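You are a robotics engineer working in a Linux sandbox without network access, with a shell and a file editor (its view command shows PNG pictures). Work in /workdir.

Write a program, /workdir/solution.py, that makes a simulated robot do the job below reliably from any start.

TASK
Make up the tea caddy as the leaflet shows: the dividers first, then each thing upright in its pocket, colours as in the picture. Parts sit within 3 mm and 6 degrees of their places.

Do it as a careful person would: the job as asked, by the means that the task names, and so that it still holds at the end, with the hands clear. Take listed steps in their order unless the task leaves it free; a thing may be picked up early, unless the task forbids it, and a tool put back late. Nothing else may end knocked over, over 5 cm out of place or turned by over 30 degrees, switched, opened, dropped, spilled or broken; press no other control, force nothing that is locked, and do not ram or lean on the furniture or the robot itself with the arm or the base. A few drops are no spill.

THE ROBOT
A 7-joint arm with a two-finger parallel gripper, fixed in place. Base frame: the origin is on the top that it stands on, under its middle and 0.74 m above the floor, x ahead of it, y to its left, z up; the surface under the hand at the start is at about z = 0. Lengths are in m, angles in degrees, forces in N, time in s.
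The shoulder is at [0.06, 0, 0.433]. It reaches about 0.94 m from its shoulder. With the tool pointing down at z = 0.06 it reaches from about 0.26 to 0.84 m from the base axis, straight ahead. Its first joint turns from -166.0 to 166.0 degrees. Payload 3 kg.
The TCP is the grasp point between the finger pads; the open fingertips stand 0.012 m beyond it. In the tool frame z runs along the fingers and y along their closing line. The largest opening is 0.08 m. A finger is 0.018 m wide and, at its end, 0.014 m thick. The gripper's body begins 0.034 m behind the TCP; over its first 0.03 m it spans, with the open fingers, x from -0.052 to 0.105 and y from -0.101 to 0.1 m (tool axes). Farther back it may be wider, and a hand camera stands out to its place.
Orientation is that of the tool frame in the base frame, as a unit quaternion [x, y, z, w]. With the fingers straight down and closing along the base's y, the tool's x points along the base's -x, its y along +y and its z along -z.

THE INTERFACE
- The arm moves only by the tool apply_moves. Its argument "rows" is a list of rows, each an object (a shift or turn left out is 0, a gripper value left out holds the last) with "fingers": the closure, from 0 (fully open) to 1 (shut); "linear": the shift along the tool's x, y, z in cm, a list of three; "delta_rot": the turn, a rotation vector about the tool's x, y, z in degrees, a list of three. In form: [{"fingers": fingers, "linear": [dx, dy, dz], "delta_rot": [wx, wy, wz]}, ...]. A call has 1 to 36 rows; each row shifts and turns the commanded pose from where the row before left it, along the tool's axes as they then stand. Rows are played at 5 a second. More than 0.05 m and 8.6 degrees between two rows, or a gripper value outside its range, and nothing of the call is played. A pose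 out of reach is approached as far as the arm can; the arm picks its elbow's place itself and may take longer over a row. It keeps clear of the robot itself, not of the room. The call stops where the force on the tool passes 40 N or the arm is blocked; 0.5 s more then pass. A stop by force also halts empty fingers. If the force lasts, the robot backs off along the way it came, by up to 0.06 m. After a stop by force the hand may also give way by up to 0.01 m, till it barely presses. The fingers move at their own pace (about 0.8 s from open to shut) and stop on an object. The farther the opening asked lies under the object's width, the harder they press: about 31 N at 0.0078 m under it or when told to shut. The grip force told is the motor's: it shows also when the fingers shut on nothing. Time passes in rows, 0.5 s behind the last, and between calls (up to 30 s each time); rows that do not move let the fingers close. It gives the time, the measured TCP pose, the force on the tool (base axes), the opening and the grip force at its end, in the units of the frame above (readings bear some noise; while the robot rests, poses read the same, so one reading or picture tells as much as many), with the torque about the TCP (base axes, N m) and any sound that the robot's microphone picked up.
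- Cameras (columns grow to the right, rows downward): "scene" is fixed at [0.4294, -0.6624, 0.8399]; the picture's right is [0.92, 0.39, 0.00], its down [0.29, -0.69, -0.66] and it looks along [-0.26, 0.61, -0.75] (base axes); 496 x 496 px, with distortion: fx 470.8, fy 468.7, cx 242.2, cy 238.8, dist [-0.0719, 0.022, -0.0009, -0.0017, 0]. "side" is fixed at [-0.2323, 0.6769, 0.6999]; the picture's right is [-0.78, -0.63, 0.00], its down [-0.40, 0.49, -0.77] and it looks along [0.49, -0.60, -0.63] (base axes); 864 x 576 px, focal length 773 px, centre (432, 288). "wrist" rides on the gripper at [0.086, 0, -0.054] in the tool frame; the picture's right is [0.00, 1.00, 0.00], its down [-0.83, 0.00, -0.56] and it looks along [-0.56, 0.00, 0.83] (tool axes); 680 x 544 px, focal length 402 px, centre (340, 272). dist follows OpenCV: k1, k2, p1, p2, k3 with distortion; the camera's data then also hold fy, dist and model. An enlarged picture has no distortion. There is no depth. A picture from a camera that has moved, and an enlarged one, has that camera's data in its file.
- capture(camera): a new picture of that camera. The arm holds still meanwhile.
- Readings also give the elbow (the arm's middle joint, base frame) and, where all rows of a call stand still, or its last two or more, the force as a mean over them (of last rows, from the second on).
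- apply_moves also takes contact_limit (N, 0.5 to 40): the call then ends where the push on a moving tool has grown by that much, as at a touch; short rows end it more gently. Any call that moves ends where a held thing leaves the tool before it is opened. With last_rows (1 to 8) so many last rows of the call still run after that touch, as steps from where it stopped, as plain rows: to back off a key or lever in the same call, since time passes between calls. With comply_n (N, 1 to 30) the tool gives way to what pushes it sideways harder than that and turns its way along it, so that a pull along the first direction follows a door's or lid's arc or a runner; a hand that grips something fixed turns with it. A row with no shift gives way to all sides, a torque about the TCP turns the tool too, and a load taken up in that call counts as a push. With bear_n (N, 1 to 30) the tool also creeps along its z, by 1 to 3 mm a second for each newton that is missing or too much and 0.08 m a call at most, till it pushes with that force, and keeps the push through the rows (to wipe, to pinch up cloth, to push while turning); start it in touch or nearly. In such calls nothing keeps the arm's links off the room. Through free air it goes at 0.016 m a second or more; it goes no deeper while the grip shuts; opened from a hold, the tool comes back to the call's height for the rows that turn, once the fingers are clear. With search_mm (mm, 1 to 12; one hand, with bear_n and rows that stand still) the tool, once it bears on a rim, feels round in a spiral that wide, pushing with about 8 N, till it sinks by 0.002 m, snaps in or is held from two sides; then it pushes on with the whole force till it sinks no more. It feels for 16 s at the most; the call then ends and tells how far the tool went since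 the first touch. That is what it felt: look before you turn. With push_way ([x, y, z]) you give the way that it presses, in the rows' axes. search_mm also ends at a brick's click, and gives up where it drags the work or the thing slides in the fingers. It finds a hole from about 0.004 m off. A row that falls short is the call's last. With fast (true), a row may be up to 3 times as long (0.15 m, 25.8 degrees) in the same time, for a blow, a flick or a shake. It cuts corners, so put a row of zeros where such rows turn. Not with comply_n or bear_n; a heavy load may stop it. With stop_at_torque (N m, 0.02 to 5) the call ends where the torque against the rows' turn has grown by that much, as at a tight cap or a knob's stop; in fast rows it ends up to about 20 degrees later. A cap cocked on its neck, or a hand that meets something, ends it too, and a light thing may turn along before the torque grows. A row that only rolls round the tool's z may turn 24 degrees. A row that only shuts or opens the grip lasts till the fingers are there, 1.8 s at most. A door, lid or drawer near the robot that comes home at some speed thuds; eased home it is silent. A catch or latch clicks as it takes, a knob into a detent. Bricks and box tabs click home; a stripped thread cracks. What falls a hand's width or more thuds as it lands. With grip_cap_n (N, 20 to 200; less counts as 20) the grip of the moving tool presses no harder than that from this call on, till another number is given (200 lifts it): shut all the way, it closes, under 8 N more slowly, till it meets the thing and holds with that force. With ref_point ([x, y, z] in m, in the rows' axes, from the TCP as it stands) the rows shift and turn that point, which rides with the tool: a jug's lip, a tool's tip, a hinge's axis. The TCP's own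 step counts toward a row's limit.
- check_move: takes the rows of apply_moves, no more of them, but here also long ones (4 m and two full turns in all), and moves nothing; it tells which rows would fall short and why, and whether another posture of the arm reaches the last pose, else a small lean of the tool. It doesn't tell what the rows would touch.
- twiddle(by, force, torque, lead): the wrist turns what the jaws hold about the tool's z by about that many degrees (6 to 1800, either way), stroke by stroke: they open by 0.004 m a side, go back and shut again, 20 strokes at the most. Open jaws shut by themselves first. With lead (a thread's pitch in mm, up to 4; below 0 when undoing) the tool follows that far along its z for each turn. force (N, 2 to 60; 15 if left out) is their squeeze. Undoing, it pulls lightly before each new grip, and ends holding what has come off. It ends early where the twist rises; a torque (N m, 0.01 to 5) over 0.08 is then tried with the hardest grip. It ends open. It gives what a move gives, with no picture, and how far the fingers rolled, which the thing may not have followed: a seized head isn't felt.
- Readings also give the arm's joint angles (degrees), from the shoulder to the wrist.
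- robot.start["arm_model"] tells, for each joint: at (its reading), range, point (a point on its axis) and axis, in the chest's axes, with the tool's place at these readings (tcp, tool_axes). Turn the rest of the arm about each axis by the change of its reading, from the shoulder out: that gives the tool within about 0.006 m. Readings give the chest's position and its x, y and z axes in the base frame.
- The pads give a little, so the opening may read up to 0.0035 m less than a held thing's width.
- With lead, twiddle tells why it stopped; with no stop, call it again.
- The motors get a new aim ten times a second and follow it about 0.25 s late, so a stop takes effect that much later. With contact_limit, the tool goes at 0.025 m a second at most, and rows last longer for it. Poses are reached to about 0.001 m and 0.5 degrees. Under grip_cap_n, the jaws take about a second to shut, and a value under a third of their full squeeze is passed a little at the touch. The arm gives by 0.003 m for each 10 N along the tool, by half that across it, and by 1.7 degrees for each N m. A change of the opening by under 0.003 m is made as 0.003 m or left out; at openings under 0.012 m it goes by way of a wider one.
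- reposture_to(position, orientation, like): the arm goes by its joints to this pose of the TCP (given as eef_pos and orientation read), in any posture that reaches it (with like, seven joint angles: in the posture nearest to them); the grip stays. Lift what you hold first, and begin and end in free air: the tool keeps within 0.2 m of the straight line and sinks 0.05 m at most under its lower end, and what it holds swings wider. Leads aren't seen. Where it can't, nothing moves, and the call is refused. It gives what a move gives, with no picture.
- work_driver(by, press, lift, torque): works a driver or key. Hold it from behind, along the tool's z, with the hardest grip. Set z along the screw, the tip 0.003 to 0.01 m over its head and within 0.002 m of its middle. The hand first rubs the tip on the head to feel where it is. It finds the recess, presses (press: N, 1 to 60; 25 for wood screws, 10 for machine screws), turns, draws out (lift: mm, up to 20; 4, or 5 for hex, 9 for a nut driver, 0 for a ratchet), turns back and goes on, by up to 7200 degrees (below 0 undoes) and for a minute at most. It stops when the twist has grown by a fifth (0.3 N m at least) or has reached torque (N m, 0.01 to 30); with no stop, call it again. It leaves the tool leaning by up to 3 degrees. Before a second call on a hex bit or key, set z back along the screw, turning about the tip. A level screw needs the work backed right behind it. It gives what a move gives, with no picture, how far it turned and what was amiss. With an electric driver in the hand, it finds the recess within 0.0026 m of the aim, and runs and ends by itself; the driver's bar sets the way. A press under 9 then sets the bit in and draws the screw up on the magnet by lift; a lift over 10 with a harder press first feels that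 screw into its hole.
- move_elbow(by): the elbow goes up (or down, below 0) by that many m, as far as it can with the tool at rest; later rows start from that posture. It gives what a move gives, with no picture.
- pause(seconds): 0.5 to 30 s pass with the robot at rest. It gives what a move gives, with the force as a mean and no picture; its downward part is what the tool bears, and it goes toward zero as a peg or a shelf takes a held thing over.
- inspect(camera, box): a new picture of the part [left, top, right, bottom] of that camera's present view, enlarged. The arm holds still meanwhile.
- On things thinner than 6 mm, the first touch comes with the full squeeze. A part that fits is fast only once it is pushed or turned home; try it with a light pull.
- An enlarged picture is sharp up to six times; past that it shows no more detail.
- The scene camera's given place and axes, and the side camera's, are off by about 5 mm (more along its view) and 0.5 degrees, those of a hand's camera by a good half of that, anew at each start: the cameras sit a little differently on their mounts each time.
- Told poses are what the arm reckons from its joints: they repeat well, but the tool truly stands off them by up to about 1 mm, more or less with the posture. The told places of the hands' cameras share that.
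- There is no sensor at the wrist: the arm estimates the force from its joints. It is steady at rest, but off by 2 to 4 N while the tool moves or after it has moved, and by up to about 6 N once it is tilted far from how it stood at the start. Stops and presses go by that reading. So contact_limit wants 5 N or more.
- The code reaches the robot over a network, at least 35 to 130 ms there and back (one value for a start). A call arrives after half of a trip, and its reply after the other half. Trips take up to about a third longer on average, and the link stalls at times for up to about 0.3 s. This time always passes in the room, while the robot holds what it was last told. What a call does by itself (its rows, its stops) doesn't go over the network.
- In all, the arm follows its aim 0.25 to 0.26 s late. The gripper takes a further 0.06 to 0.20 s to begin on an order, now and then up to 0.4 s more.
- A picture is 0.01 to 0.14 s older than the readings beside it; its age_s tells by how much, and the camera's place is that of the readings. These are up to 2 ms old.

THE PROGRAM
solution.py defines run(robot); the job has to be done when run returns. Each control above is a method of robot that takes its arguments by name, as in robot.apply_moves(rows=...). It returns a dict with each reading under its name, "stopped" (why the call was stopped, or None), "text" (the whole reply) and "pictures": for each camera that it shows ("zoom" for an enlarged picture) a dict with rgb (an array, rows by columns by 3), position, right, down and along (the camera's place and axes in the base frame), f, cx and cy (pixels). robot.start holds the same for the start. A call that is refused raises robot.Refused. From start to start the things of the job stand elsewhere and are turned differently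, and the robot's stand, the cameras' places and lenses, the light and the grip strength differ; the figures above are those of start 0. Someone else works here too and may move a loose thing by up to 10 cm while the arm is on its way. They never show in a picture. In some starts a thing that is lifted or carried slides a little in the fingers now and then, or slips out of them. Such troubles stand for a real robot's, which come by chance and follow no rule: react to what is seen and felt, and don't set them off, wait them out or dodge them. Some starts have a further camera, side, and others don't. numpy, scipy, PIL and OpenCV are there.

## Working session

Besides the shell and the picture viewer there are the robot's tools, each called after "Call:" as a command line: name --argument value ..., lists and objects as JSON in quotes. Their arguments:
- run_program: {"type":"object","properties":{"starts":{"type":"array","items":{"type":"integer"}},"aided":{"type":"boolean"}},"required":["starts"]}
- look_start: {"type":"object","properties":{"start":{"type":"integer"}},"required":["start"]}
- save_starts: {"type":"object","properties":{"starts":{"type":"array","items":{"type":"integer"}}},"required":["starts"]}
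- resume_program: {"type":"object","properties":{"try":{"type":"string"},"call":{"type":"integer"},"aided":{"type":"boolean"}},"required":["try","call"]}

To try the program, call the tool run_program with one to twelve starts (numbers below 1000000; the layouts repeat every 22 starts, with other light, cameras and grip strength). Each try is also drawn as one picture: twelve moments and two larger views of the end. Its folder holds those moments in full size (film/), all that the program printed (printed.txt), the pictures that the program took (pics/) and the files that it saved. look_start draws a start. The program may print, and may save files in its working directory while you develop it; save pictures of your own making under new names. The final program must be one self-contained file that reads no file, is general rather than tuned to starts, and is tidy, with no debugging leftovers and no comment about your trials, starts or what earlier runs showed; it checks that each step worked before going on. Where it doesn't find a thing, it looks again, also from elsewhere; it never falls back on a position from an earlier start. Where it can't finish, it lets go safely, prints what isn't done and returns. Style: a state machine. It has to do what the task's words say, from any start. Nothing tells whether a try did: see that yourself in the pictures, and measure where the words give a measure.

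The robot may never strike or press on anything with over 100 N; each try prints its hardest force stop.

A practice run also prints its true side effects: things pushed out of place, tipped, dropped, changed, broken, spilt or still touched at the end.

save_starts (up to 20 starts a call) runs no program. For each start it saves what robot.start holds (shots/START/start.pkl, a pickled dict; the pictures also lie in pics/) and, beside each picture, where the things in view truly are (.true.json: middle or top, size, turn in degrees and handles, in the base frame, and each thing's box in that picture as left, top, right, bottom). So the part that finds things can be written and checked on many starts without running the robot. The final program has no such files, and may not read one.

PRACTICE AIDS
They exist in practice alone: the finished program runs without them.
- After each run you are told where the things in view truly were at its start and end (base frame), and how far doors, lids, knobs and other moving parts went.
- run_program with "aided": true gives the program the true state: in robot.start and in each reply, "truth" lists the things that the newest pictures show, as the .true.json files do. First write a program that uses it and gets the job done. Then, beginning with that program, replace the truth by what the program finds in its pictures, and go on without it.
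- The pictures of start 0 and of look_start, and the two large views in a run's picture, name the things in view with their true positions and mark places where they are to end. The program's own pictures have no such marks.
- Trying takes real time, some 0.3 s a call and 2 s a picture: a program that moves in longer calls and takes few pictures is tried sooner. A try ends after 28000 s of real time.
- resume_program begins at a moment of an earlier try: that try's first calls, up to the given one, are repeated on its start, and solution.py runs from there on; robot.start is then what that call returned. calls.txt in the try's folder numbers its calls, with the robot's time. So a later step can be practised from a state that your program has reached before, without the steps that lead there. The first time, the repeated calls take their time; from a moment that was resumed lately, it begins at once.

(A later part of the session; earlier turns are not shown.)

Call:
run_program --starts '[300,301,302,303,304,305,306,307,308,309,310,311]'

```text
start 300: the program ran to its end; ended at 598 s after 461 calls; force stops 0; side effects: none; picture: runs/036_start300/film.png
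truly, at the start (base frame, m): tea caddy middle [0.28, -0.073, 0.016], turned -130.0 degrees; long divider middle [0.598, 0.046, 0.015], turned -135.0 degrees; sugar pot lid middle [0.492, 0.035, 0.019], turned -123.0 degrees; short divider middle [0.608, 0.127, 0.015], turned -135.0 degrees; short divider middle [0.573, 0.163, 0.015], turned -135.0 degrees; purple coffee pod middle [-0.043, -0.208, 0.016], turned -131.0 degrees; gold coffee pod middle [0.035, -0.389, 0.02], turned 70.0 degrees; teal coffee pod middle [-0.002, -0.272, 0.02], turned 158.0 degrees; sugar pot middle [0.421, 0.124, 0.024], turned -135.0 degrees; pod block middle [0.514, 0.217, 0.021], turned -135.0 degrees; tea cup middle [0.144, -0.243, 0.035], turned -135.0 degrees; tea cup middle [0.093, -0.327, 0.035], turned -60.0 degrees; mint tea carton middle [0.074, -0.442, 0.036], turned -162.0 degrees; breakfast tea carton middle [0.129, -0.394, 0.036], turned -135.0 degrees; camomile tea carton middle [0.22, -0.303, 0.036], turned -135.0 degrees; jasmine tea carton middle [0.175, -0.349, 0.036], turned -135.0 degrees
truly, at the end (base frame, m): tea caddy middle [0.311, -0.097, 0.016], turned -129.0 degrees; long divider middle [0.316, -0.102, 0.021], turned -129.0 degrees; sugar pot lid middle [0.289, -0.079, 0.057], turned -129.0 degrees; short divider middle [0.274, -0.142, 0.021], turned -39.0 degrees; short divider middle [0.347, -0.053, 0.021], turned -39.0 degrees; purple coffee pod middle [0.338, -0.119, 0.044], turned -5.0 degrees; gold coffee pod middle [0.361, -0.092, 0.044], turned 137.0 degrees; teal coffee pod middle [0.315, -0.148, 0.044], turned -136.0 degrees; sugar pot middle [0.289, -0.079, 0.03], turned 51.0 degrees; pod block middle [0.338, -0.12, 0.027], turned -129.0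 degrees; tea cup middle [0.348, -0.008, 0.041], turned -54.0 degrees; tea cup middle [0.231, -0.152, 0.041], turned -70.0 degrees; mint tea carton middle [0.29, -0.178, 0.042], turned -129.0 degrees; breakfast tea carton middle [0.406, -0.034, 0.042], turned -129.0 degrees; camomile tea carton middle [0.386, -0.06, 0.042], turned -129.0 degrees; jasmine tea carton middle [0.268, -0.204, 0.042], turned -130.0 degrees
The tea caddy is made up.

start 301: the program ran to its end; ended at 634 s after 481 calls; force stops 0; side effects: none; picture: runs/036_start301/film.png
truly, at the start (base frame, m): tea caddy middle [0.295, -0.005, 0.016], turned -86.0 degrees; long divider middle [0.39, 0.305, 0.015], turned -90.0 degrees; sugar pot lid middle [0.31, 0.235, 0.018], turned -90.0 degrees; short divider middle [0.34, 0.37, 0.015], turned -90.0 degrees; short divider middle [0.29, 0.37, 0.015], turned -90.0 degrees; purple coffee pod middle [0.242, -0.396, 0.02], turned -119.0 degrees; gold coffee pod middle [0.112, -0.412, 0.016], turned -76.0 degrees; teal coffee pod middle [0.113, -0.321, 0.016], turned -176.0 degrees; sugar pot middle [0.21, 0.235, 0.024], turned -90.0 degrees; pod block middle [0.21, 0.367, 0.021], turned -90.0 degrees; tea cup middle [0.24, -0.221, 0.035], turned 96.0 degrees; tea cup middle [0.273, -0.31, 0.035], turned -90.0 degrees; mint tea carton middle [0.37, -0.401, 0.036], turned -90.0 degrees; breakfast tea carton middle [0.37, -0.337, 0.036], turned -90.0 degrees; camomile tea carton middle [0.37, -0.209, 0.036], turned -90.0 degrees; jasmine tea carton middle [0.37, -0.273, 0.036], turned -90.0 degrees
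truly, at the end (base frame, m): tea caddy middle [0.295, -0.005, 0.016], turned -86.0 degrees; long divider middle [0.303, -0.004, 0.021], turned -86.0 degrees; sugar pot lid middle [0.269, -0.007, 0.057], turned 94.0 degrees; short divider middle [0.291, 0.053, 0.021], turned 5.0 degrees; short divider middle [0.3, -0.063, 0.021], turned 4.0 degrees; purple coffee pod middle [0.33, -0.002, 0.044], turned -130.0 degrees; gold coffee pod middle [0.328, 0.033, 0.044], turned 34.0 degrees; teal coffee pod middle [0.333, -0.037, 0.044], turned -52.0 degrees; sugar pot middle [0.268, -0.007, 0.03], turned -86.0 degrees; pod block middle [0.33, -0.002, 0.027], turned -85.0 degrees; tea cup middle [0.26, 0.085, 0.041], turned -109.0 degrees; tea cup middle [0.275, -0.1, 0.041], turned -146.0 degrees; mint tea carton middle [0.336, -0.078, 0.042], turned -86.0 degrees; breakfast tea carton middle [0.322, 0.107, 0.042], turned -86.0 degrees; camomile tea carton middle [0.323, 0.074, 0.042], turned -86.0 degrees; jasmine tea carton middle [0.339, -0.11, 0.042], turned -86.0 degrees
The tea caddy is made up.

start 302: the program ran to its end; ended at 704 s after 529 calls; force stops 0; side effects: none; picture: runs/036_start302/film.png
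truly, at the start (base frame, m): tea caddy middle [0.281, -0.055, 0.016], turned -83.0 degrees; long divider middle [0.39, 0.255, 0.015], turned -90.0 degrees; sugar pot lid middle [0.31, 0.185, 0.018], turned -90.0 degrees; short divider middle [0.34, 0.32, 0.015], turned -90.0 degrees; short divider middle [0.29, 0.32, 0.015], turned -90.0 degrees; purple coffee pod middle [0.19, -0.355, 0.02], turned -90.0 degrees; gold coffee pod middle [0.112, -0.355, 0.016], turned 178.0 degrees; teal coffee pod middle [0.334, -0.456, 0.02], turned 117.0 degrees; sugar pot middle [0.21, 0.185, 0.024], turned -90.0 degrees; pod block middle [0.21, 0.317, 0.021], turned -90.0 degrees; tea cup middle [0.273, -0.27, 0.035], turned -90.0 degrees; tea cup middle [0.262, -0.36, 0.035], turned -27.0 degrees; mint tea carton middle [0.265, -0.452, 0.036], turned 178.0 degrees; breakfast tea carton middle [0.37, -0.387, 0.036], turned -90.0 degrees; camomile tea carton middle [0.37, -0.259, 0.036], turned -90.0 degrees; jasmine tea carton middle [0.37, -0.323, 0.036], turned -90.0 degrees
truly, at the end (base frame, m): tea caddy middle [0.281, -0.055, 0.016], turned -83.0 degrees; long divider middle [0.288, -0.054, 0.021], turned -82.0 degrees; sugar pot lid middle [0.254, -0.059, 0.057], turned -82.0 degrees; short divider middle [0.273, 0.002, 0.021], turned 7.0 degrees; short divider middle [0.289, -0.113, 0.021], turned 7.0 degrees; purple coffee pod middle [0.316, -0.05, 0.044], turned -23.0 degrees; gold coffee pod middle [0.312, -0.016, 0.044], turned -70.0 degrees; teal coffee pod middle [0.321, -0.086, 0.044], turned -101.0 degrees; sugar pot middle [0.255, -0.059, 0.03], turned -82.0 degrees; pod block middle [0.316, -0.05, 0.027], turned -83.0 degrees; tea cup middle [0.241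, 0.033, 0.041], turned -98.0 degrees; tea cup middle [0.266, -0.15, 0.041], turned 86.0 degrees; mint tea carton middle [0.325, -0.128, 0.042], turned -83.0 degrees; breakfast tea carton middle [0.302, 0.058, 0.042], turned -82.0 degrees; camomile tea carton middle [0.305, 0.027, 0.042], turned -82.0 degrees; jasmine tea carton middle [0.329, -0.159, 0.042], turned -83.0 degrees
left cup: it did not come up
left cup: set down, to be gripped anew
The tea caddy is made up.

start 303: the program ran to its end; ended at 666 s after 479 calls; force stops 0; side effects: none; picture: runs/036_start303/film.png
truly, at the start (base frame, m): tea caddy middle [0.272, -0.053, 0.016], turned -79.0 degrees; long divider middle [0.39, 0.255, 0.015], turned -90.0 degrees; sugar pot lid middle [0.31, 0.185, 0.018], turned -90.0 degrees; short divider middle [0.34, 0.32, 0.015], turned -90.0 degrees; short divider middle [0.29, 0.32, 0.015], turned -90.0 degrees; purple coffee pod middle [0.306, -0.468, 0.02], turned -78.0 degrees; gold coffee pod middle [0.384, -0.468, 0.02], turned 168.0 degrees; teal coffee pod middle [0.114, -0.471, 0.016], turned 157.0 degrees; sugar pot middle [0.21, 0.185, 0.024], turned -90.0 degrees; pod block middle [0.21, 0.317, 0.021], turned -90.0 degrees; tea cup middle [0.269, -0.258, 0.035], turned 24.0 degrees; tea cup middle [0.273, -0.36, 0.035], turned -90.0 degrees; mint tea carton middle [0.12, -0.392, 0.032], turned 137.0 degrees; breakfast tea carton middle [0.364, -0.406, 0.036], turned 114.0 degrees; camomile tea carton middle [0.37, -0.259, 0.036], turned -90.0 degrees; jasmine tea carton middle [0.37, -0.323, 0.036], turned -90.0 degrees
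truly, at the end (base frame, m): tea caddy middle [0.31, -0.045, 0.016], turned -79.0 degrees; long divider middle [0.317, -0.043, 0.021], turned -79.0 degrees; sugar pot lid middle [0.283, -0.05, 0.057], turned -80.0 degrees; short divider middle [0.299, 0.013, 0.021], turned 11.0 degrees; short divider middle [0.32, -0.102, 0.021], turned 10.0 degrees; purple coffee pod middle [0.343, -0.039, 0.044], turned -97.0 degrees; gold coffee pod middle [0.338, -0.003, 0.044], turned 149.0 degrees; teal coffee pod middle [0.352, -0.074, 0.044], turned -42.0 degrees; sugar pot middle [0.284, -0.05, 0.03], turned -80.0 degrees; pod block middle [0.344, -0.039, 0.027], turned -80.0 degrees; tea cup middle [0.266, 0.042, 0.041], turned -160.0 degrees; tea cup middle [0.3, -0.141, 0.041], turned 11.0 degrees; mint tea carton middle [0.358, -0.115, 0.042], turned -79.0 degrees; breakfast tea carton middle [0.323, 0.069, 0.042], turned 101.0 degrees; camomile tea carton middle [0.329, 0.038, 0.042], turned -79.0 degrees; jasmine tea carton middle [0.364, -0.146, 0.042], turned -79.0 degrees
The tea caddy is made up.

start 304: the program ran to its end; ended at 701 s after 525 calls; force stops 0; side effects: none; picture: runs/036_start304/film.png
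truly, at the start (base frame, m): tea caddy middle [0.295, 0.05, 0.016], turned -91.0 degrees; long divider middle [0.39, 0.355, 0.015], turned -90.0 degrees; sugar pot lid middle [0.31, 0.285, 0.018], turned -90.0 degrees; short divider middle [0.34, 0.42, 0.015], turned -90.0 degrees; short divider middle [0.29, 0.42, 0.015], turned -90.0 degrees; purple coffee pod middle [0.207, -0.315, 0.02], turned -103.0 degrees; gold coffee pod middle [0.245, -0.373, 0.02], turned 122.0 degrees; teal coffee pod middle [0.177, -0.376, 0.02], turned -2.0 degrees; sugar pot middle [0.21, 0.285, 0.024], turned -90.0 degrees; pod block middle [0.21, 0.417, 0.021], turned -90.0 degrees; tea cup middle [0.239, -0.166, 0.035], turned -11.0 degrees; tea cup middle [0.296, -0.264, 0.035], turned -70.0 degrees; mint tea carton middle [0.343, -0.355, 0.036], turned 39.0 degrees; breakfast tea carton middle [0.37, -0.287, 0.036], turned -90.0 degrees; camomile tea carton middle [0.37, -0.159, 0.036], turned -90.0 degrees; jasmine tea carton middle [0.37, -0.223, 0.036], turned -90.0 degrees
truly, at the end (base frame, m): tea caddy middle [0.295, 0.05, 0.016], turned -91.0 degrees; long divider middle [0.303, 0.05, 0.021], turned -91.0 degrees; sugar pot lid middle [0.269, 0.051, 0.057], turned 89.0 degrees; short divider middle [0.296, 0.109, 0.021], turned -1.0 degrees; short divider middle [0.295, -0.008, 0.021], turned -1.0 degrees; purple coffee pod middle [0.33, 0.052, 0.044], turned 1.0 degrees; gold coffee pod middle [0.331, 0.086, 0.044], turned 166.0 degrees; teal coffee pod middle [0.33, 0.015, 0.044], turned 42.0 degrees; sugar pot middle [0.269, 0.051, 0.03], turned -91.0 degrees; pod block middle [0.331, 0.051, 0.027], turned -91.0 degrees; tea cup middle [0.269, 0.144, 0.041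], turned 77.0 degrees; tea cup middle [0.266, -0.042, 0.041], turned -146.0 degrees; mint tea carton middle [0.329, -0.026, 0.042], turned -91.0 degrees; breakfast tea carton middle [0.332, 0.159, 0.042], turned -91.0 degrees; camomile tea carton middle [0.332, 0.128, 0.042], turned -91.0 degrees; jasmine tea carton middle [0.328, -0.058, 0.042], turned -91.0 degrees
gold pod: the fingers were stopped beside it
gold pod: the fingers were stopped beside it
left cup: not where it was
The tea caddy is made up.

start 305: the program ran to its end; ended at 680 s after 492 calls; force stops 0; side effects: none; picture: runs/036_start305/film.png
truly, at the start (base frame, m): tea caddy middle [0.252, 0.144, 0.016], turned -86.0 degrees; long divider middle [0.386, 0.465, 0.015], turned -87.0 degrees; sugar pot lid middle [0.309, 0.391, 0.018], turned -87.0 degrees; short divider middle [0.333, 0.528, 0.015], turned -87.0 degrees; short divider middle [0.283, 0.525, 0.015], turned -87.0 degrees; purple coffee pod middle [0.112, -0.231, 0.016], turned -85.0 degrees; gold coffee pod middle [0.178, -0.241, 0.02], turned 116.0 degrees; teal coffee pod middle [0.3, -0.232, 0.02], turned -51.0 degrees; sugar pot middle [0.209, 0.387, 0.024], turned -87.0 degrees; pod block middle [0.203, 0.519, 0.021], turned -87.0 degrees; tea cup middle [0.238, -0.058, 0.035], turned 114.0 degrees; tea cup middle [0.273, -0.16, 0.035], turned -90.0 degrees; mint tea carton middle [0.362, -0.238, 0.036], turned -33.0 degrees; breakfast tea carton middle [0.239, -0.264, 0.036], turned -166.0 degrees; camomile tea carton middle [0.37, -0.059, 0.036], turned -90.0 degrees; jasmine tea carton middle [0.37, -0.123, 0.036], turned -90.0 degrees
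truly, at the end (base frame, m): tea caddy middle [0.291, 0.147, 0.016], turned -86.0 degrees; long divider middle [0.299, 0.148, 0.021], turned -86.0 degrees; sugar pot lid middle [0.265, 0.145, 0.057], turned -86.0 degrees; short divider middle [0.295, 0.09, 0.021], turned 4.0 degrees; short divider middle [0.287, 0.205, 0.021], turned 5.0 degrees; purple coffee pod middle [0.327, 0.15, 0.044], turned 14.0 degrees; gold coffee pod middle [0.324, 0.186, 0.044], turned -179.0 degrees; teal coffee pod middle [0.33, 0.115, 0.044], turned 44.0 degrees; sugar pot middle [0.265, 0.145, 0.03], turned -86.0 degrees; pod block middle [0.327, 0.15, 0.027], turned 94.0 degrees; tea cup middle [0.256, 0.238, 0.041], turned -91.0 degrees; tea cup middle [0.271, 0.053, 0.041], turned -26.0 degrees; mint tea carton middle [0.331, 0.074, 0.042], turned -86.0 degrees; breakfast tea carton middle [0.317, 0.259, 0.042], turned 94.0 degrees; camomile tea carton middle [0.32, 0.227, 0.042], turned -86.0 degrees; jasmine tea carton middle [0.334, 0.042, 0.042], turned -86.0 degrees
The tea caddy is made up.

start 306: the program ran to its end; ended at 710 s after 524 calls; force stops 0; side effects: none; picture: runs/036_start306/film.png
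truly, at the start (base frame, m): tea caddy middle [0.267, 0.145, 0.016], turned -95.0 degrees; long divider middle [0.389, 0.45, 0.015], turned -91.0 degrees; sugar pot lid middle [0.309, 0.381, 0.018], turned -91.0 degrees; short divider middle [0.34, 0.516, 0.015], turned -91.0 degrees; short divider middle [0.29, 0.516, 0.015], turned -91.0 degrees; purple coffee pod middle [0.209, -0.194, 0.02], turned -174.0 degrees; gold coffee pod middle [0.369, -0.195, 0.02], turned 138.0 degrees; teal coffee pod middle [0.115, -0.216, 0.016], turned -18.0 degrees; sugar pot middle [0.209, 0.382, 0.024], turned -91.0 degrees; pod block middle [0.21, 0.514, 0.021], turned -91.0 degrees; tea cup middle [0.273, -0.07, 0.035], turned -90.0 degrees; tea cup middle [0.273, -0.16, 0.035], turned -90.0 degrees; mint tea carton middle [0.37, -0.251, 0.036], turned -90.0 degrees; breakfast tea carton middle [0.276, -0.263, 0.036], turned -110.0 degrees; camomile tea carton middle [0.37, -0.059, 0.036], turned -90.0 degrees; jasmine tea carton middle [0.37, -0.123, 0.036], turned -90.0 degrees
truly, at the end (base frame, m): tea caddy middle [0.305, 0.142, 0.016], turned -95.0 degrees; long divider middle [0.313, 0.141, 0.021], turned 85.0 degrees; sugar pot lid middle [0.277, 0.146, 0.057], turned -96.0 degrees; short divider middle [0.311, 0.2, 0.021], turned -5.0 degrees; short divider middle [0.3, 0.085, 0.021], turned -5.0 degrees; purple coffee pod middle [0.341, 0.139, 0.044], turned -119.0 degrees; gold coffee pod middle [0.344, 0.174, 0.044], turned -92.0 degrees; teal coffee pod middle [0.337, 0.103, 0.044], turned -8.0 degrees; sugar pot middle [0.278, 0.145, 0.03], turned -95.0 degrees; pod block middle [0.341, 0.138, 0.027], turned -95.0 degrees; tea cup middle [0.286, 0.237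, 0.041], turned 39.0 degrees; tea cup middle [0.27, 0.052, 0.041], turned -36.0 degrees; mint tea carton middle [0.333, 0.063, 0.042], turned -96.0 degrees; breakfast tea carton middle [0.351, 0.248, 0.042], turned -95.0 degrees; camomile tea carton middle [0.347, 0.216, 0.042], turned -95.0 degrees; jasmine tea carton middle [0.33, 0.031, 0.042], turned -96.0 degrees
The tea caddy is made up.

start 307: the program ran to its end; ended at 191 s after 124 calls; force stops 0; side effects: none; picture: runs/036_start307/film.png
truly, at the start (base frame, m): tea caddy middle [0.308, -0.085, 0.016], turned 45.0 degrees; long divider middle [0.598, 0.046, 0.015], turned -135.0 degrees; sugar pot lid middle [0.491, 0.053, 0.018], turned -135.0 degrees; short divider middle [0.608, 0.127, 0.015], turned -135.0 degrees; short divider middle [0.573, 0.163, 0.015], turned -135.0 degrees; purple coffee pod middle [-0.004, -0.288, 0.02], turned -55.0 degrees; gold coffee pod middle [0.036, -0.38, 0.02], turned 52.0 degrees; teal coffee pod middle [-0.051, -0.22, 0.016], turned 164.0 degrees; sugar pot middle [0.421, 0.124, 0.024], turned -135.0 degrees; pod block middle [0.514, 0.217, 0.021], turned -135.0 degrees; tea cup middle [0.157, -0.235, 0.035], turned 118.0 degrees; tea cup middle [0.086, -0.329, 0.035], turned -29.0 degrees; mint tea carton middle [0.084, -0.439, 0.036], turned -135.0 degrees; breakfast tea carton middle [0.129, -0.394, 0.036], turned -135.0 degrees; camomile tea carton middle [0.22, -0.303, 0.036], turned -135.0 degrees; jasmine tea carton middle [0.175, -0.349, 0.036], turned -135.0 degrees
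truly, at the end (base frame, m): tea caddy middle [0.308, -0.085, 0.016], turned 45.0 degrees; long divider middle [0.598, 0.046, 0.015], turned -135.0 degrees; sugar pot lid middle [0.491, 0.053, 0.018], turned -135.0 degrees; short divider middle [0.608, 0.127, 0.015], turned -135.0 degrees; short divider middle [0.573, 0.163, 0.015], turned -135.0 degrees; purple coffee pod middle [-0.004, -0.288, 0.02], turned -55.0 degrees; gold coffee pod middle [0.036, -0.38, 0.02], turned 52.0 degrees; teal coffee pod middle [-0.051, -0.22, 0.016], turned 164.0 degrees; sugar pot middle [0.421, 0.124, 0.024], turned -135.0 degrees; pod block middle [0.514, 0.217, 0.021], turned -135.0 degrees; tea cup middle [0.157, -0.235, 0.035], turned 118.0 degrees; tea cup middle [0.086, -0.329, 0.035], turned -29.0 degrees; mint tea carton middle [0.084, -0.439, 0.036], turned -135.0 degrees; breakfast tea carton middle [0.129, -0.394, 0.036], turned -135.0 degrees; camomile tea carton middle [0.22, -0.303, 0.036], turned -135.0 degrees; jasmine tea carton middle [0.175, -0.349, 0.036], turned -135.0 degrees
Not in place: long divider, left divider, right divider, pod block, purple pod, gold pod, teal pod, red carton, yellow carton, blue carton, green carton, sugar pot, lid, left cup, right cup

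start 308: the program ran to its end; ended at 791 s after 587 calls; force stops 0; side effects: none; picture: runs/036_start308/film.png
truly, at the start (base frame, m): tea caddy middle [0.282, 0.048, 0.016], turned -87.0 degrees; long divider middle [0.39, 0.355, 0.015], turned -90.0 degrees; sugar pot lid middle [0.31, 0.285, 0.018], turned -90.0 degrees; short divider middle [0.34, 0.42, 0.015], turned -90.0 degrees; short divider middle [0.29, 0.42, 0.015], turned -90.0 degrees; purple coffee pod middle [0.375, -0.364, 0.02], turned 89.0 degrees; gold coffee pod middle [0.102, -0.414, 0.016], turned -68.0 degrees; teal coffee pod middle [0.134, -0.297, 0.016], turned -96.0 degrees; sugar pot middle [0.21, 0.285, 0.024], turned -90.0 degrees; pod block middle [0.21, 0.417, 0.021], turned -90.0 degrees; tea cup middle [0.269, -0.15, 0.035], turned -18.0 degrees; tea cup middle [0.273, -0.26, 0.035], turned -90.0 degrees; mint tea carton middle [0.276, -0.336, 0.036], turned 84.0 degrees; breakfast tea carton middle [0.188, -0.327, 0.036], turned -164.0 degrees; camomile tea carton middle [0.37, -0.159, 0.036], turned -90.0 degrees; jasmine tea carton middle [0.37, -0.223, 0.036], turned -90.0 degrees
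truly, at the end (base frame, m): tea caddy middle [0.282, 0.048, 0.016], turned -87.0 degrees; long divider middle [0.29, 0.048, 0.021], turned -87.0 degrees; sugar pot lid middle [0.257, 0.045, 0.057], turned -87.0 degrees; short divider middle [0.279, 0.106, 0.021], turned 3.0 degrees; short divider middle [0.285, -0.01, 0.021], turned 3.0 degrees; purple coffee pod middle [0.318, 0.05, 0.044], turned 81.0 degrees; gold coffee pod middle [0.315, 0.085, 0.044], turned -6.0 degrees; teal coffee pod middle [0.319, 0.014, 0.044], turned -3.0 degrees; sugar pot middle [0.256, 0.046, 0.03], turned -87.0 degrees; pod block middle [0.317, 0.049, 0.027], turned -87.0 degrees; tea cup middle [0.239, -0.189, 0.042], turned -64.0 degrees; tea cup middle [0.25, 0.139, 0.041], turned -113.0 degrees; mint tea carton middle [0.321, -0.026, 0.042], turned 93.0 degrees; breakfast tea carton middle [0.312, 0.159, 0.042], turned -87.0 degrees; camomile tea carton middle [0.314, 0.127, 0.042], turned -87.0 degrees; jasmine tea carton middle [0.322, -0.058, 0.042], turned -87.0 degrees
left cup: it did not come up
right cup: not where it was
Not in place: right cup

start 309: the program ran to its end; ended at 693 s after 518 calls; force stops 0; side effects: none; picture: runs/036_start309/film.png
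truly, at the start (base frame, m): tea caddy middle [0.288, 0.046, 0.016], turned -85.0 degrees; long divider middle [0.39, 0.355, 0.015], turned -90.0 degrees; sugar pot lid middle [0.31, 0.285, 0.018], turned -90.0 degrees; short divider middle [0.34, 0.42, 0.015], turned -90.0 degrees; short divider middle [0.29, 0.42, 0.015], turned -90.0 degrees; purple coffee pod middle [0.242, -0.357, 0.02], turned 14.0 degrees; gold coffee pod middle [0.114, -0.304, 0.016], turned -79.0 degrees; teal coffee pod middle [0.298, -0.363, 0.02], turned 75.0 degrees; sugar pot middle [0.21, 0.285, 0.024], turned -90.0 degrees; pod block middle [0.21, 0.417, 0.021], turned -90.0 degrees; tea cup middle [0.245, -0.183, 0.035], turned 75.0 degrees; tea cup middle [0.273, -0.26, 0.035], turned -90.0 degrees; mint tea carton middle [0.37, -0.351, 0.036], turned -90.0 degrees; breakfast tea carton middle [0.335, -0.295, 0.036], turned 14.0 degrees; camomile tea carton middle [0.37, -0.159, 0.036], turned -90.0 degrees; jasmine tea carton middle [0.37, -0.223, 0.036], turned -90.0 degrees
truly, at the end (base frame, m): tea caddy middle [0.288, 0.046, 0.016], turned -85.0 degrees; long divider middle [0.296, 0.047, 0.021], turned -85.0 degrees; sugar pot lid middle [0.261, 0.044, 0.057], turned -85.0 degrees; short divider middle [0.284, 0.104, 0.021], turned 5.0 degrees; short divider middle [0.293, -0.011, 0.021], turned 5.0 degrees; purple coffee pod middle [0.324, 0.051, 0.044], turned 154.0 degrees; gold coffee pod middle [0.321, 0.086, 0.044], turned 150.0 degrees; teal coffee pod middle [0.327, 0.016, 0.044], turned 139.0 degrees; sugar pot middle [0.261, 0.044, 0.03], turned -85.0 degrees; pod block middle [0.323, 0.05, 0.027], turned -85.0 degrees; tea cup middle [0.252, 0.136,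 0.041], turned 70.0 degrees; tea cup middle [0.27, -0.049, 0.041], turned 139.0 degrees; mint tea carton middle [0.329, -0.026, 0.042], turned -85.0 degrees; breakfast tea carton middle [0.313, 0.158, 0.042], turned 95.0 degrees; camomile tea carton middle [0.316, 0.126, 0.042], turned 95.0 degrees; jasmine tea carton middle [0.332, -0.059, 0.042], turned -85.0 degrees
left cup: not where it was
The tea caddy is made up.

start 310: the program ran to its end; ended at 685 s after 506 calls; force stops 0; side effects: none; picture: runs/036_start310/film.png
truly, at the start (base frame, m): tea caddy middle [0.241, 0.161, 0.016], turned -88.0 degrees; long divider middle [0.386, 0.471, 0.015], turned -87.0 degrees; sugar pot lid middle [0.31, 0.388, 0.018], turned -111.0 degrees; short divider middle [0.333, 0.533, 0.015], turned -87.0 degrees; short divider middle [0.283, 0.531, 0.015], turned -87.0 degrees; purple coffee pod middle [0.11, -0.192, 0.016], turned 124.0 degrees; gold coffee pod middle [0.186, -0.216, 0.02], turned -30.0 degrees; teal coffee pod middle [0.257, -0.264, 0.02], turned -141.0 degrees; sugar pot middle [0.21, 0.392, 0.024], turned -87.0 degrees; pod block middle [0.204, 0.524, 0.021], turned -87.0 degrees; tea cup middle [0.282, -0.047, 0.035], turned 20.0 degrees; tea cup middle [0.298, -0.173, 0.035], turned 9.0 degrees; mint tea carton middle [0.321, -0.244, 0.036], turned 0.0 degrees; breakfast tea carton middle [0.37, -0.187, 0.036], turned -90.0 degrees; camomile tea carton middle [0.37, -0.059, 0.036], turned -90.0 degrees; jasmine tea carton middle [0.37, -0.123, 0.036], turned -90.0 degrees
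truly, at the end (base frame, m): tea caddy middle [0.279, 0.162, 0.016], turned -88.0 degrees; long divider middle [0.287, 0.163, 0.021], turned -88.0 degrees; sugar pot lid middle [0.251, 0.162, 0.057], turned -88.0 degrees; short divider middle [0.277, 0.22, 0.021], turned 2.0 degrees; short divider middle [0.281, 0.105, 0.021], turned 2.0 degrees; purple coffee pod middle [0.313, 0.163, 0.044], turned 126.0 degrees; gold coffee pod middle [0.313, 0.2, 0.044], turned 62.0 degrees; teal coffee pod middle [0.314, 0.129, 0.044], turned -49.0 degrees; sugar pot middle [0.252, 0.162, 0.03], turned -88.0 degrees; pod block middle [0.313, 0.164, 0.027], turned -88.0 degrees; tea cup middle [0.249, 0.254, 0.041], turned 143.0 degrees; tea cup middle [0.255, 0.07, 0.041], turned -110.0 degrees; mint tea carton middle [0.316, 0.088, 0.042], turned -88.0 degrees; breakfast tea carton middle [0.311, 0.272, 0.042], turned 92.0 degrees; camomile tea carton middle [0.312, 0.239, 0.042], turned -88.0 degrees; jasmine tea carton middle [0.317, 0.056, 0.042], turned -89.0 degrees
The tea caddy is made up.

start 311: the program ran to its end; ended at 607 s after 462 calls; force stops 0; side effects: none; picture: runs/036_start311/film.png
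truly, at the start (base frame, m): tea caddy middle [0.319, 0.0, 0.016], turned 89.0 degrees; long divider middle [0.39, 0.305, 0.015], turned -90.0 degrees; sugar pot lid middle [0.31, 0.235, 0.018], turned -90.0 degrees; short divider middle [0.34, 0.37, 0.015], turned -90.0 degrees; short divider middle [0.29, 0.37, 0.015], turned -90.0 degrees; purple coffee pod middle [0.202, -0.383, 0.02], turned -84.0 degrees; gold coffee pod middle [0.113, -0.329, 0.016], turned 32.0 degrees; teal coffee pod middle [0.262, -0.403, 0.02], turned -166.0 degrees; sugar pot middle [0.21, 0.235, 0.024], turned -90.0 degrees; pod block middle [0.21, 0.367, 0.021], turned -90.0 degrees; tea cup middle [0.284, -0.197, 0.035], turned -169.0 degrees; tea cup middle [0.273, -0.31, 0.035], turned -90.0 degrees; mint tea carton middle [0.37, -0.401, 0.036], turned -90.0 degrees; breakfast tea carton middle [0.37, -0.337, 0.036], turned -90.0 degrees; camomile tea carton middle [0.37, -0.209, 0.036], turned -90.0 degrees; jasmine tea carton middle [0.37, -0.273, 0.036], turned -90.0 degrees
truly, at the end (base frame, m): tea caddy middle [0.319, 0.0, 0.016], turned 89.0 degrees; long divider middle [0.312, 0.0, 0.021], turned -91.0 degrees; sugar pot lid middle [0.347, 0.0, 0.057], turned -91.0 degrees; short divider middle [0.318, -0.058, 0.021], turned 179.0 degrees; short divider middle [0.32, 0.058, 0.021], turned 179.0 degrees; purple coffee pod middle [0.285, 0.0, 0.044], turned 51.0 degrees; gold coffee pod middle [0.285, -0.035, 0.044], turned -134.0 degrees; teal coffee pod middle [0.286, 0.036, 0.044], turned 133.0 degrees; sugar pot middle [0.347, -0.001, 0.03], turned -91.0 degrees; pod block middle [0.286, 0.0, 0.027], turned -91.0 degrees; tea cup middle [0.345, -0.094, 0.041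], turned -140.0 degrees; tea cup middle [0.348, 0.092, 0.041], turned -46.0 degrees; mint tea carton middle [0.286, 0.078, 0.042], turned -91.0 degrees; breakfast tea carton middle [0.284, -0.109, 0.042], turned 89.0 degrees; camomile tea carton middle [0.283, -0.076, 0.042], turned 90.0 degrees; jasmine tea carton middle [0.287, 0.11, 0.042], turned -91.0 degrees
The tea caddy is made up.
```

```bash
cd /workdir; cut -c1-170 runs/036_start307/calls.txt | head -130; ls runs/036_start307 runs/036_start307/pics | head -30
```

```text
1 1.4 s apply_moves
2 3.5 s reposture_to
3 4.6 s apply_moves
4 4.7 s capture
5 7.0 s reposture_to
6 8.1 s apply_moves
7 8.2 s capture
8 11.1 s reposture_to
9 12.2 s apply_moves
10 12.3 s capture
11 14.6 s reposture_to
12 16.4 s apply_moves
13 16.5 s capture
14 22.5 s reposture_to
15 24.3 s reposture_to
16 25.3 s apply_moves
17 25.5 s capture
18 27.7 s reposture_to
19 28.8 s apply_moves
20 28.9 s capture
21 31.2 s reposture_to
22 32.3 s apply_moves
23 32.5 s capture
24 53.0 s reposture_to
25 56.0 s reposture_to
26 57.8 s apply_moves
27 57.9 s capture
28 59.6 s reposture_to
29 60.7 s apply_moves
30 60.8 s capture
31 63.6 s reposture_to
32 64.7 s apply_moves
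33 64.8 s capture
34 67.5 s reposture_to
35 68.6 s apply_moves
36 68.8 s capture
37 71.7 s reposture_to
38 72.8 s apply_moves
39 72.9 s capture
40 75.0 s reposture_to
41 76.0 s apply_moves
42 76.2 s capture
43 78.2 s reposture_to
44 79.3 s apply_moves
45 79.5 s capture
46 82.4 s reposture_to
47 84.2 s apply_moves
48 84.3 s capture
49 86.9 s reposture_to
50 88.7 s apply_moves
51 88.8 s capture
52 91.8 s reposture_to
53 92.8 s apply_moves
54 93.0 s capture
55 97.4 s reposture_to
56 98.5 s apply_moves
57 98.6 s capture
58 100.9 s reposture_to
59 102.0 s apply_moves
60 102.2 s capture
61 105.2 s reposture_to
62 106.2 s apply_moves
63 106.4 s capture
64 109.0 s reposture_to
65 111.0 s apply_moves
66 111.1 s capture
67 114.1 s reposture_to
68 115.1 s apply_moves
69 115.4 s capture
70 117.3 s reposture_to
71 118.3 s apply_moves
72 118.5 s capture
73 120.4 s reposture_to
74 121.4 s apply_moves
75 121.5 s capture
76 123.8 s reposture_to
77 124.8 s apply_moves
78 125.0 s capture
79 126.7 s reposture_to
80 127.8 s apply_moves
81 127.9 s capture
82 131.0 s reposture_to
83 132.0 s apply_moves
84 132.2 s capture
85 136.6 s reposture_to
86 137.6 s apply_moves
87 137.8 s capture
88 140.8 s reposture_to
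89 141.9 s apply_moves
90 142.0 s capture
91 144.8 s reposture_to
92 146.6 s apply_moves
93 146.7 s capture
94 148.6 s reposture_to
95 149.6 s apply_moves
96 149.7 s capture
97 152.7 s reposture_to
98 153.8 s apply_moves
99 153.9 s capture
100 155.9 s reposture_to
101 156.9 s apply_moves
102 157.1 s capture
103 159.1 s reposture_to
104 160.2 s apply_moves
105 160.3 s capture
106 163.2 s reposture_to
107 165.0 s apply_moves
108 165.1 s capture
109 167.6 s reposture_to
110 169.4 s apply_moves
111 169.6 s capture
112 172.5 s reposture_to
113 173.6 s apply_moves
114 173.7 s capture
115 179.2 s reposture_to
116 180.3 s apply_moves
117 180.4 s capture
118 182.9 s reposture_to
119 185.0 s reposture_to
120 186.1 s apply_moves
121 186.2 s capture
122 189.4 s reposture_to
123 190.4 s apply_moves
124 190.6 s capture
runs/036_start307:
calls.txt
film
film.png
pics
printed.txt
solution.py

runs/036_start307/pics:
000_scene.json
000_scene.png
000_side.json
000_side.png
000_wrist.json
000_wrist.png
004_wrist.json
004_wrist.png
008_wrist.json
008_wrist.png
012_wrist.json
012_wrist.png
015_wrist.json
015_wrist.png
020_wrist.json
020_wrist.png
024_wrist.json
024_wrist.png
027_wrist.json
027_wrist.png
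032_wrist.json
```

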